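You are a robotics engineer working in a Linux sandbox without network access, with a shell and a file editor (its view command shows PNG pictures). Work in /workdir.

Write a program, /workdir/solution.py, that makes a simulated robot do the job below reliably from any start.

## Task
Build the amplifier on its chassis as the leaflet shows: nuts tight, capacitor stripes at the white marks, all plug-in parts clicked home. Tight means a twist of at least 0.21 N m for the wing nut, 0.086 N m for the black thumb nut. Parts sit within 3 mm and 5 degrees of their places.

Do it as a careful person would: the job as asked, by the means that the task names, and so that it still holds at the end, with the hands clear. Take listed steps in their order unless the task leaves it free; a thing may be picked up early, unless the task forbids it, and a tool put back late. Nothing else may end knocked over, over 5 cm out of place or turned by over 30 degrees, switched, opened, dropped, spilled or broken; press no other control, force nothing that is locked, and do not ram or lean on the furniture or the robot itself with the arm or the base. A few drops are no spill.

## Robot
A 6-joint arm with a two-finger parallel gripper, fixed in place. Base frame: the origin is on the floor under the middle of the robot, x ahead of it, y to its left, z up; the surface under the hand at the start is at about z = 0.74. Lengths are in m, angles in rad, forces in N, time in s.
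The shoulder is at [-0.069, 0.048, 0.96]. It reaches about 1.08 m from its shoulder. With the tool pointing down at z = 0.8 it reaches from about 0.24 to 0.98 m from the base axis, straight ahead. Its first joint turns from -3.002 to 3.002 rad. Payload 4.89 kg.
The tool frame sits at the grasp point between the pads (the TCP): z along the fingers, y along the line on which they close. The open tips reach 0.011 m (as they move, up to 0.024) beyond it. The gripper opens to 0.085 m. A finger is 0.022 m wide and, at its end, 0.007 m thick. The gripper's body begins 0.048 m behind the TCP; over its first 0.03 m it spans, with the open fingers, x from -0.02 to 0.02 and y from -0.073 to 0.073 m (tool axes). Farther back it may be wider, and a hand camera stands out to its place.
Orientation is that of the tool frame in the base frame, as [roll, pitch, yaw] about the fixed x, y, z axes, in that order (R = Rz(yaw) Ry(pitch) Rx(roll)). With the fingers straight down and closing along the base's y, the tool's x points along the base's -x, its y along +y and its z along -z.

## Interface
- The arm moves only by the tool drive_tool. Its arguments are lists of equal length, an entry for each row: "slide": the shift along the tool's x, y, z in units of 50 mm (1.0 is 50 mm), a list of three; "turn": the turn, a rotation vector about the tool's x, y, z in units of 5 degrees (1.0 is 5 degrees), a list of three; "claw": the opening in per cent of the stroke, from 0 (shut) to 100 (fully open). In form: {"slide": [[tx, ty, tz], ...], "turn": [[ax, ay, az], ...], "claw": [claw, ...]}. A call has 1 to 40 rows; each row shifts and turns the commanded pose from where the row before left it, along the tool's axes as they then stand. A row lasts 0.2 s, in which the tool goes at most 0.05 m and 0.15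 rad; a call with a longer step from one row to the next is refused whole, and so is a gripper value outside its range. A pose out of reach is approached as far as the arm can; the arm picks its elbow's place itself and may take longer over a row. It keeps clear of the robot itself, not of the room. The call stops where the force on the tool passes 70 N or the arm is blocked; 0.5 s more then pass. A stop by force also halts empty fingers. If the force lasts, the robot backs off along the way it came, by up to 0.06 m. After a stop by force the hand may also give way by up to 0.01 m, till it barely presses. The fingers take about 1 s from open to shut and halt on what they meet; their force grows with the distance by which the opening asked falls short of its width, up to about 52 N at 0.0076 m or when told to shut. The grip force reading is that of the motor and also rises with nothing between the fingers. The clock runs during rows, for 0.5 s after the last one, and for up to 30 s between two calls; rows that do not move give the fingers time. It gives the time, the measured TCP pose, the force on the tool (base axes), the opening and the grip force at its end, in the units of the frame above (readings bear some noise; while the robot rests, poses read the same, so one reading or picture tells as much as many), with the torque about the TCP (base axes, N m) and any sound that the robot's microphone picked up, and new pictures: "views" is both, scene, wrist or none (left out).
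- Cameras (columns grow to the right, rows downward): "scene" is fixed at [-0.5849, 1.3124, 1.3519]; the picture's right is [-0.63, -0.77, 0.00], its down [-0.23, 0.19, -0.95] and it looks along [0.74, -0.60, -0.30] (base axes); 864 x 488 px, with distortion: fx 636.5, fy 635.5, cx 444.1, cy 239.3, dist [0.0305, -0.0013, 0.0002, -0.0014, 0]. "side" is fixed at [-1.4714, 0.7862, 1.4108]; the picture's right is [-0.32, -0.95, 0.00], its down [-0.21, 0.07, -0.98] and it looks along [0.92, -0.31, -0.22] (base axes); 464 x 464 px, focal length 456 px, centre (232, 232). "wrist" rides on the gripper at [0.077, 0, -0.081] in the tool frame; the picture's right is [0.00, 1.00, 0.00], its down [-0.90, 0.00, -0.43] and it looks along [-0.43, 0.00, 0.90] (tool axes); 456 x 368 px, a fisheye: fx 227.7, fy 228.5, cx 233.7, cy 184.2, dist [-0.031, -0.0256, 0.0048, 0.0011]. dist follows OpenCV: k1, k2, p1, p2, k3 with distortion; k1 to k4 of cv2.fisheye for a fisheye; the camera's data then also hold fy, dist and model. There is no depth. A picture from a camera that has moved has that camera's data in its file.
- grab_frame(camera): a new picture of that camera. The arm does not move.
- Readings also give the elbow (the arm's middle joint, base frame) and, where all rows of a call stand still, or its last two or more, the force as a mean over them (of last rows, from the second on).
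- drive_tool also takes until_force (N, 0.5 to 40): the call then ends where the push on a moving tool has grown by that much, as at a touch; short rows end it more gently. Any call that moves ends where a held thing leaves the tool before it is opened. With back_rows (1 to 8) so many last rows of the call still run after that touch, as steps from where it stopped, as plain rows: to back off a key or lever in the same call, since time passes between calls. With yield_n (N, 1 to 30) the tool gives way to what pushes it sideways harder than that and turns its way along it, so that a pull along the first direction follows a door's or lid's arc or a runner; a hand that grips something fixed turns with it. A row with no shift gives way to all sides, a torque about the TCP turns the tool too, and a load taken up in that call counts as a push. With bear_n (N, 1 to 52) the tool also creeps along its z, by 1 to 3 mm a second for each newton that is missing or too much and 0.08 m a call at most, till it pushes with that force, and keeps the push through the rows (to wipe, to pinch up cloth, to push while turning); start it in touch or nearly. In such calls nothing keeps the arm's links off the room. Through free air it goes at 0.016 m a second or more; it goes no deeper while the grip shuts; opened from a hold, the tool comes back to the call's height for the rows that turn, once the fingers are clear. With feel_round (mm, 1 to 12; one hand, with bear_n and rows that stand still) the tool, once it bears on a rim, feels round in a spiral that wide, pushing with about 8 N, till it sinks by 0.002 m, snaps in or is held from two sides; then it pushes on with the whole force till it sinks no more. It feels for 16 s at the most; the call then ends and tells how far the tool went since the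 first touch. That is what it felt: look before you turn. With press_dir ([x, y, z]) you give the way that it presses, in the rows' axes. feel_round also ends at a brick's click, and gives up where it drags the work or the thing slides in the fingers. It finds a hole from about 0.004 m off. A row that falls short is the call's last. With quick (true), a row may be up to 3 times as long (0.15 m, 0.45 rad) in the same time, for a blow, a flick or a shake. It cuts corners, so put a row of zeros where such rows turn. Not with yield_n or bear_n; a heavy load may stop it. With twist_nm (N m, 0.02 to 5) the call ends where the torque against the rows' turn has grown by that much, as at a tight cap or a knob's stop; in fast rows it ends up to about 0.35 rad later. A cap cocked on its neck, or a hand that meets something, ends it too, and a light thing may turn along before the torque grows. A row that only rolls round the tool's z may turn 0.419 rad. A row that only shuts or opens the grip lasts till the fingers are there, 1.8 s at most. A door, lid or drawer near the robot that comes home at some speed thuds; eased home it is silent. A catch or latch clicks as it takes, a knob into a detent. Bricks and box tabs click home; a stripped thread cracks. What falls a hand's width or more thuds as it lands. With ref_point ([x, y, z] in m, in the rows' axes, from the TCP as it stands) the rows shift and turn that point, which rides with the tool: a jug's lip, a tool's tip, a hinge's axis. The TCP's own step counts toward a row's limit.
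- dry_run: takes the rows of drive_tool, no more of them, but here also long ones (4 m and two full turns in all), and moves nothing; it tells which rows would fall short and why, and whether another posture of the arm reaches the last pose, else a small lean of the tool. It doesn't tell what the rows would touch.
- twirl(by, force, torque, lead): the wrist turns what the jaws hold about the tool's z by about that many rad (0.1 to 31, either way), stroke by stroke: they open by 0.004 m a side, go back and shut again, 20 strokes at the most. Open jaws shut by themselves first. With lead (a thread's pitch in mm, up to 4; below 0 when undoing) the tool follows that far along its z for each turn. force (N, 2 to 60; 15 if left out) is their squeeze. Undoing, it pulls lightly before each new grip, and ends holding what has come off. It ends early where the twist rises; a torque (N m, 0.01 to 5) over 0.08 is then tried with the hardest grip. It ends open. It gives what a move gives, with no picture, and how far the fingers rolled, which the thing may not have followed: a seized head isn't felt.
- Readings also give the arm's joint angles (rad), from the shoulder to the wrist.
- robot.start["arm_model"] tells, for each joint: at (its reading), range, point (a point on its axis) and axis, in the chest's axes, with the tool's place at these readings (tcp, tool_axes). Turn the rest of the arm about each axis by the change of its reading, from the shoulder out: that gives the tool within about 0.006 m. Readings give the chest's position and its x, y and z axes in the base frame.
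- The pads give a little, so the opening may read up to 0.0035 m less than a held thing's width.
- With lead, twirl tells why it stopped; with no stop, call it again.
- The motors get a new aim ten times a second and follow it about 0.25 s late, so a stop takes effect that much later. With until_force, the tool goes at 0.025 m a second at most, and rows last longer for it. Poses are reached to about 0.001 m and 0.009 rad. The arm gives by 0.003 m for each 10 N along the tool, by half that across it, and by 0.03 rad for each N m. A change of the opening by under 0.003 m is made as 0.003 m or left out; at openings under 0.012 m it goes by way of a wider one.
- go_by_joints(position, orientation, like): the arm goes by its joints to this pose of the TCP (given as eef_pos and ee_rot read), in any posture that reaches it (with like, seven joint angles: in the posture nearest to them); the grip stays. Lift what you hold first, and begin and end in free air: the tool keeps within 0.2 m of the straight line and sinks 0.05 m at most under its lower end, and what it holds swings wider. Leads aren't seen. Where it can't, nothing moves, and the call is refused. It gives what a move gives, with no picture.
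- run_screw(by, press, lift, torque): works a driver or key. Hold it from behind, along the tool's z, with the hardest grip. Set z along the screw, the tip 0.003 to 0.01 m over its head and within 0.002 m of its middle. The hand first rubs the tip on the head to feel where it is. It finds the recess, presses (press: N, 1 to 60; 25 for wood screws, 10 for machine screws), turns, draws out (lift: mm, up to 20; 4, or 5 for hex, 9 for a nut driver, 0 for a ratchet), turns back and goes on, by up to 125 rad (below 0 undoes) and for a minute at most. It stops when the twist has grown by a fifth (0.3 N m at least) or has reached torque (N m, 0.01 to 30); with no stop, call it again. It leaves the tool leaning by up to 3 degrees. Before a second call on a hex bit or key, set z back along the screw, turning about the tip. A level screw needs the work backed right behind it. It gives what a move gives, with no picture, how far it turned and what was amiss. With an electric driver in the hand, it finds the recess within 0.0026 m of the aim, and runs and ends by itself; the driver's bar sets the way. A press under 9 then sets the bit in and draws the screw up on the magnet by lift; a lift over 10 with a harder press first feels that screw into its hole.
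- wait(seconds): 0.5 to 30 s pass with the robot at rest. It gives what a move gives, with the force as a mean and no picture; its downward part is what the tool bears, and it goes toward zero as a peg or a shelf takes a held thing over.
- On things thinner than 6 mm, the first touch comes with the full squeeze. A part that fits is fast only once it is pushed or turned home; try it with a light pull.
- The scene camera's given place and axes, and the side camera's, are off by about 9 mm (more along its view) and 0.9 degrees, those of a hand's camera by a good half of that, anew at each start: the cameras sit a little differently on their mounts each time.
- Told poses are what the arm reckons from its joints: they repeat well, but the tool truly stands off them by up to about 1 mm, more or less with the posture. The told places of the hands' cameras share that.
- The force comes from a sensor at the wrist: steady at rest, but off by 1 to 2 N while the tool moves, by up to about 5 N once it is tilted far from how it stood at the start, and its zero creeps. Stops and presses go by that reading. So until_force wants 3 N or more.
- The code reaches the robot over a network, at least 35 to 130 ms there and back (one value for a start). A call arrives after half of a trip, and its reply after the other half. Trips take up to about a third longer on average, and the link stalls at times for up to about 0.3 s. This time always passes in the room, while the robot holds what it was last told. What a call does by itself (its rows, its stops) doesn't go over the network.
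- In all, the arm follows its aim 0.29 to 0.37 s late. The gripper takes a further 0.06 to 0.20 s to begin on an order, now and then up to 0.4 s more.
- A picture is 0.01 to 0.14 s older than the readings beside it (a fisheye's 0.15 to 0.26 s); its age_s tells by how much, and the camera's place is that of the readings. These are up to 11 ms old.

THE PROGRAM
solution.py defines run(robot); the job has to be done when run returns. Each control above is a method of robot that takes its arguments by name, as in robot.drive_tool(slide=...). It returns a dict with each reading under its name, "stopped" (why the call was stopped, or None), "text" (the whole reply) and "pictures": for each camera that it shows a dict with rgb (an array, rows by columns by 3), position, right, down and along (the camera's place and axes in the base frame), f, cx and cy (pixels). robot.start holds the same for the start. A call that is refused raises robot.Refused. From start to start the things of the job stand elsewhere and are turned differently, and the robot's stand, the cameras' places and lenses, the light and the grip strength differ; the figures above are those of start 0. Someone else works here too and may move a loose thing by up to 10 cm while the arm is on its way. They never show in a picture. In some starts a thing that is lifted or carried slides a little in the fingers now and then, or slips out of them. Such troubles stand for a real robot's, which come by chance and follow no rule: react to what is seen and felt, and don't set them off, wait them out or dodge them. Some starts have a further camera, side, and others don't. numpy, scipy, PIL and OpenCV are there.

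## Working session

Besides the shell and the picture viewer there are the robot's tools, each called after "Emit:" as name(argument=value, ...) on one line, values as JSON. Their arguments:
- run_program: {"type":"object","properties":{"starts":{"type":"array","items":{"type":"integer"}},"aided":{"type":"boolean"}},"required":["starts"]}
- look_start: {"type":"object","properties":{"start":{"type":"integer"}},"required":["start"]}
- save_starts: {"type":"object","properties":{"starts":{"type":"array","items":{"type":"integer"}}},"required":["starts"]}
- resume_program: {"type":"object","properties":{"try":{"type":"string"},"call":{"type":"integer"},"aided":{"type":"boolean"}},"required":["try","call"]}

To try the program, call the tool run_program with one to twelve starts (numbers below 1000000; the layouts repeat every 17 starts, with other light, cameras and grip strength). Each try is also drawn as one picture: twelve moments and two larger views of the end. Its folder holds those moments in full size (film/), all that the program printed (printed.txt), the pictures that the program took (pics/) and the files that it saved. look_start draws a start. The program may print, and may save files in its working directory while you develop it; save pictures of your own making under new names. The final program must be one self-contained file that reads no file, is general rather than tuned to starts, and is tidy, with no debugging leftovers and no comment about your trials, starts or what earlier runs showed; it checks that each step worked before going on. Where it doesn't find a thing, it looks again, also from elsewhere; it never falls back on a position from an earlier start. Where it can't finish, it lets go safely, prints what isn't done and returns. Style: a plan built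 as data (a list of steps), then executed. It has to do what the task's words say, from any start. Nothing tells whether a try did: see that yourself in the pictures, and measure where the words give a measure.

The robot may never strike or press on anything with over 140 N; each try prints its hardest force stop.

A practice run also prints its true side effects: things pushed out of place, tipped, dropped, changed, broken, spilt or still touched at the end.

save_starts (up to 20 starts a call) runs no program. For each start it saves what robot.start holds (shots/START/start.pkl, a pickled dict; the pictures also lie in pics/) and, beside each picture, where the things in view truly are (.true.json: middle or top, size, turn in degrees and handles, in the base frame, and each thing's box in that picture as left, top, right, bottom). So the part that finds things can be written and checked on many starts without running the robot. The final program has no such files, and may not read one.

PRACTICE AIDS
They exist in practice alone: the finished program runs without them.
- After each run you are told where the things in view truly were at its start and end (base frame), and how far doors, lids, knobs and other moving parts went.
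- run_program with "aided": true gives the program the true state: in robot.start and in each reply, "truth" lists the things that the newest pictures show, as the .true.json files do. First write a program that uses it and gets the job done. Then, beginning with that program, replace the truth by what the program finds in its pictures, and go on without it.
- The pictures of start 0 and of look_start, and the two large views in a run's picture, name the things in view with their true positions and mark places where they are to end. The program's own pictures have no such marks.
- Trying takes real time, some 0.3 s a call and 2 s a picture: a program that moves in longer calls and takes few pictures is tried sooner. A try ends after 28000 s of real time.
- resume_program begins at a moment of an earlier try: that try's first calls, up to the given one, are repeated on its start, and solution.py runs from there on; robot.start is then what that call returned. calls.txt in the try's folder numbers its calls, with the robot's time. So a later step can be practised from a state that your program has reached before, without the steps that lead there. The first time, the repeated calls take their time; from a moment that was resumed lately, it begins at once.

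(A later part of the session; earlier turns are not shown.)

Emit:
run_program(starts=[0], aided=true)

```text
start 0: the program ran to its end; ended at 1 s after 1 calls; force stops 0; side effects: none; picture: runs/081_start0/film.png
truly, at the start (base frame, m): rubber pad middle [0.188, 0.711, 0.762], turned -45.0 degrees; ring transformer middle [0.245, 0.638, 0.755], turned -162.0 degrees; clamp disc middle [0.249, 0.772, 0.762], turned -45.0 degrees; green main board middle [0.842, 0.391, 0.753], turned -62.0 degrees; wing nut middle [0.322, 0.713, 0.746], turned 117.0 degrees; black thumb nut middle [0.174, 0.502, 0.748], turned 6.0 degrees; black thumb nut middle [0.165, 0.828, 0.748], turned 57.0 degrees; yellow fuse cover middle [0.662, 0.101, 0.749], turned 117.0 degrees; blue relay middle [0.267, 0.927, 0.746], turned -96.0 degrees; striped capacitor middle [0.643, 0.248, 0.752], turned 25.0 degrees; striped capacitor middle [0.765, 0.268, 0.752], turned -144.0 degrees; red amplifier card middle [0.336, 0.428, 0.747], turned 20.0 degrees; red amplifier card middle [0.557, 0.215, 0.747], turned -19.0 degrees; blue control board middle [0.298, 0.273, 0.755], turned -132.0 degrees; grey ribbed knob middle [0.838, 0.158, 0.748], turned 65.0 degrees; grey ribbed knob middle [0.508, 0.158, 0.748], turned -86.0 degrees
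truly, at the end (base frame, m): rubber pad middle [0.188, 0.711, 0.762], turned -45.0 degrees; ring transformer middle [0.245, 0.638, 0.755], turned -162.0 degrees; clamp disc middle [0.249, 0.772, 0.762], turned -45.0 degrees; green main board middle [0.842, 0.391, 0.753], turned -62.0 degrees; wing nut middle [0.322, 0.713, 0.746], turned 117.0 degrees; black thumb nut middle [0.174, 0.502, 0.748], turned 6.0 degrees; black thumb nut middle [0.165, 0.828, 0.748], turned 57.0 degrees; yellow fuse cover middle [0.662, 0.101, 0.749], turned 117.0 degrees; blue relay middle [0.267, 0.927, 0.746], turned -96.0 degrees; striped capacitor middle [0.643, 0.248, 0.752], turned 25.0 degrees; striped capacitor middle [0.765, 0.268, 0.752], turned -144.0 degrees; red amplifier card middle [0.336, 0.428, 0.747], turned 20.0 degrees; red amplifier card middle [0.557, 0.215, 0.747], turned -19.0 degrees; blue control board middle [0.298, 0.273, 0.755], turned -132.0 degrees; grey ribbed knob middle [0.838, 0.158, 0.748], turned 65.0 degrees; grey ribbed knob middle [0.508, 0.158, 0.748], turned -86.0 degrees
```

```bash
cd /workdir && cp keep/solution_v55.bak solution.py && python -m py_compile solution.py && wc -l solution.py
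```

```text
2639 solution.py
```

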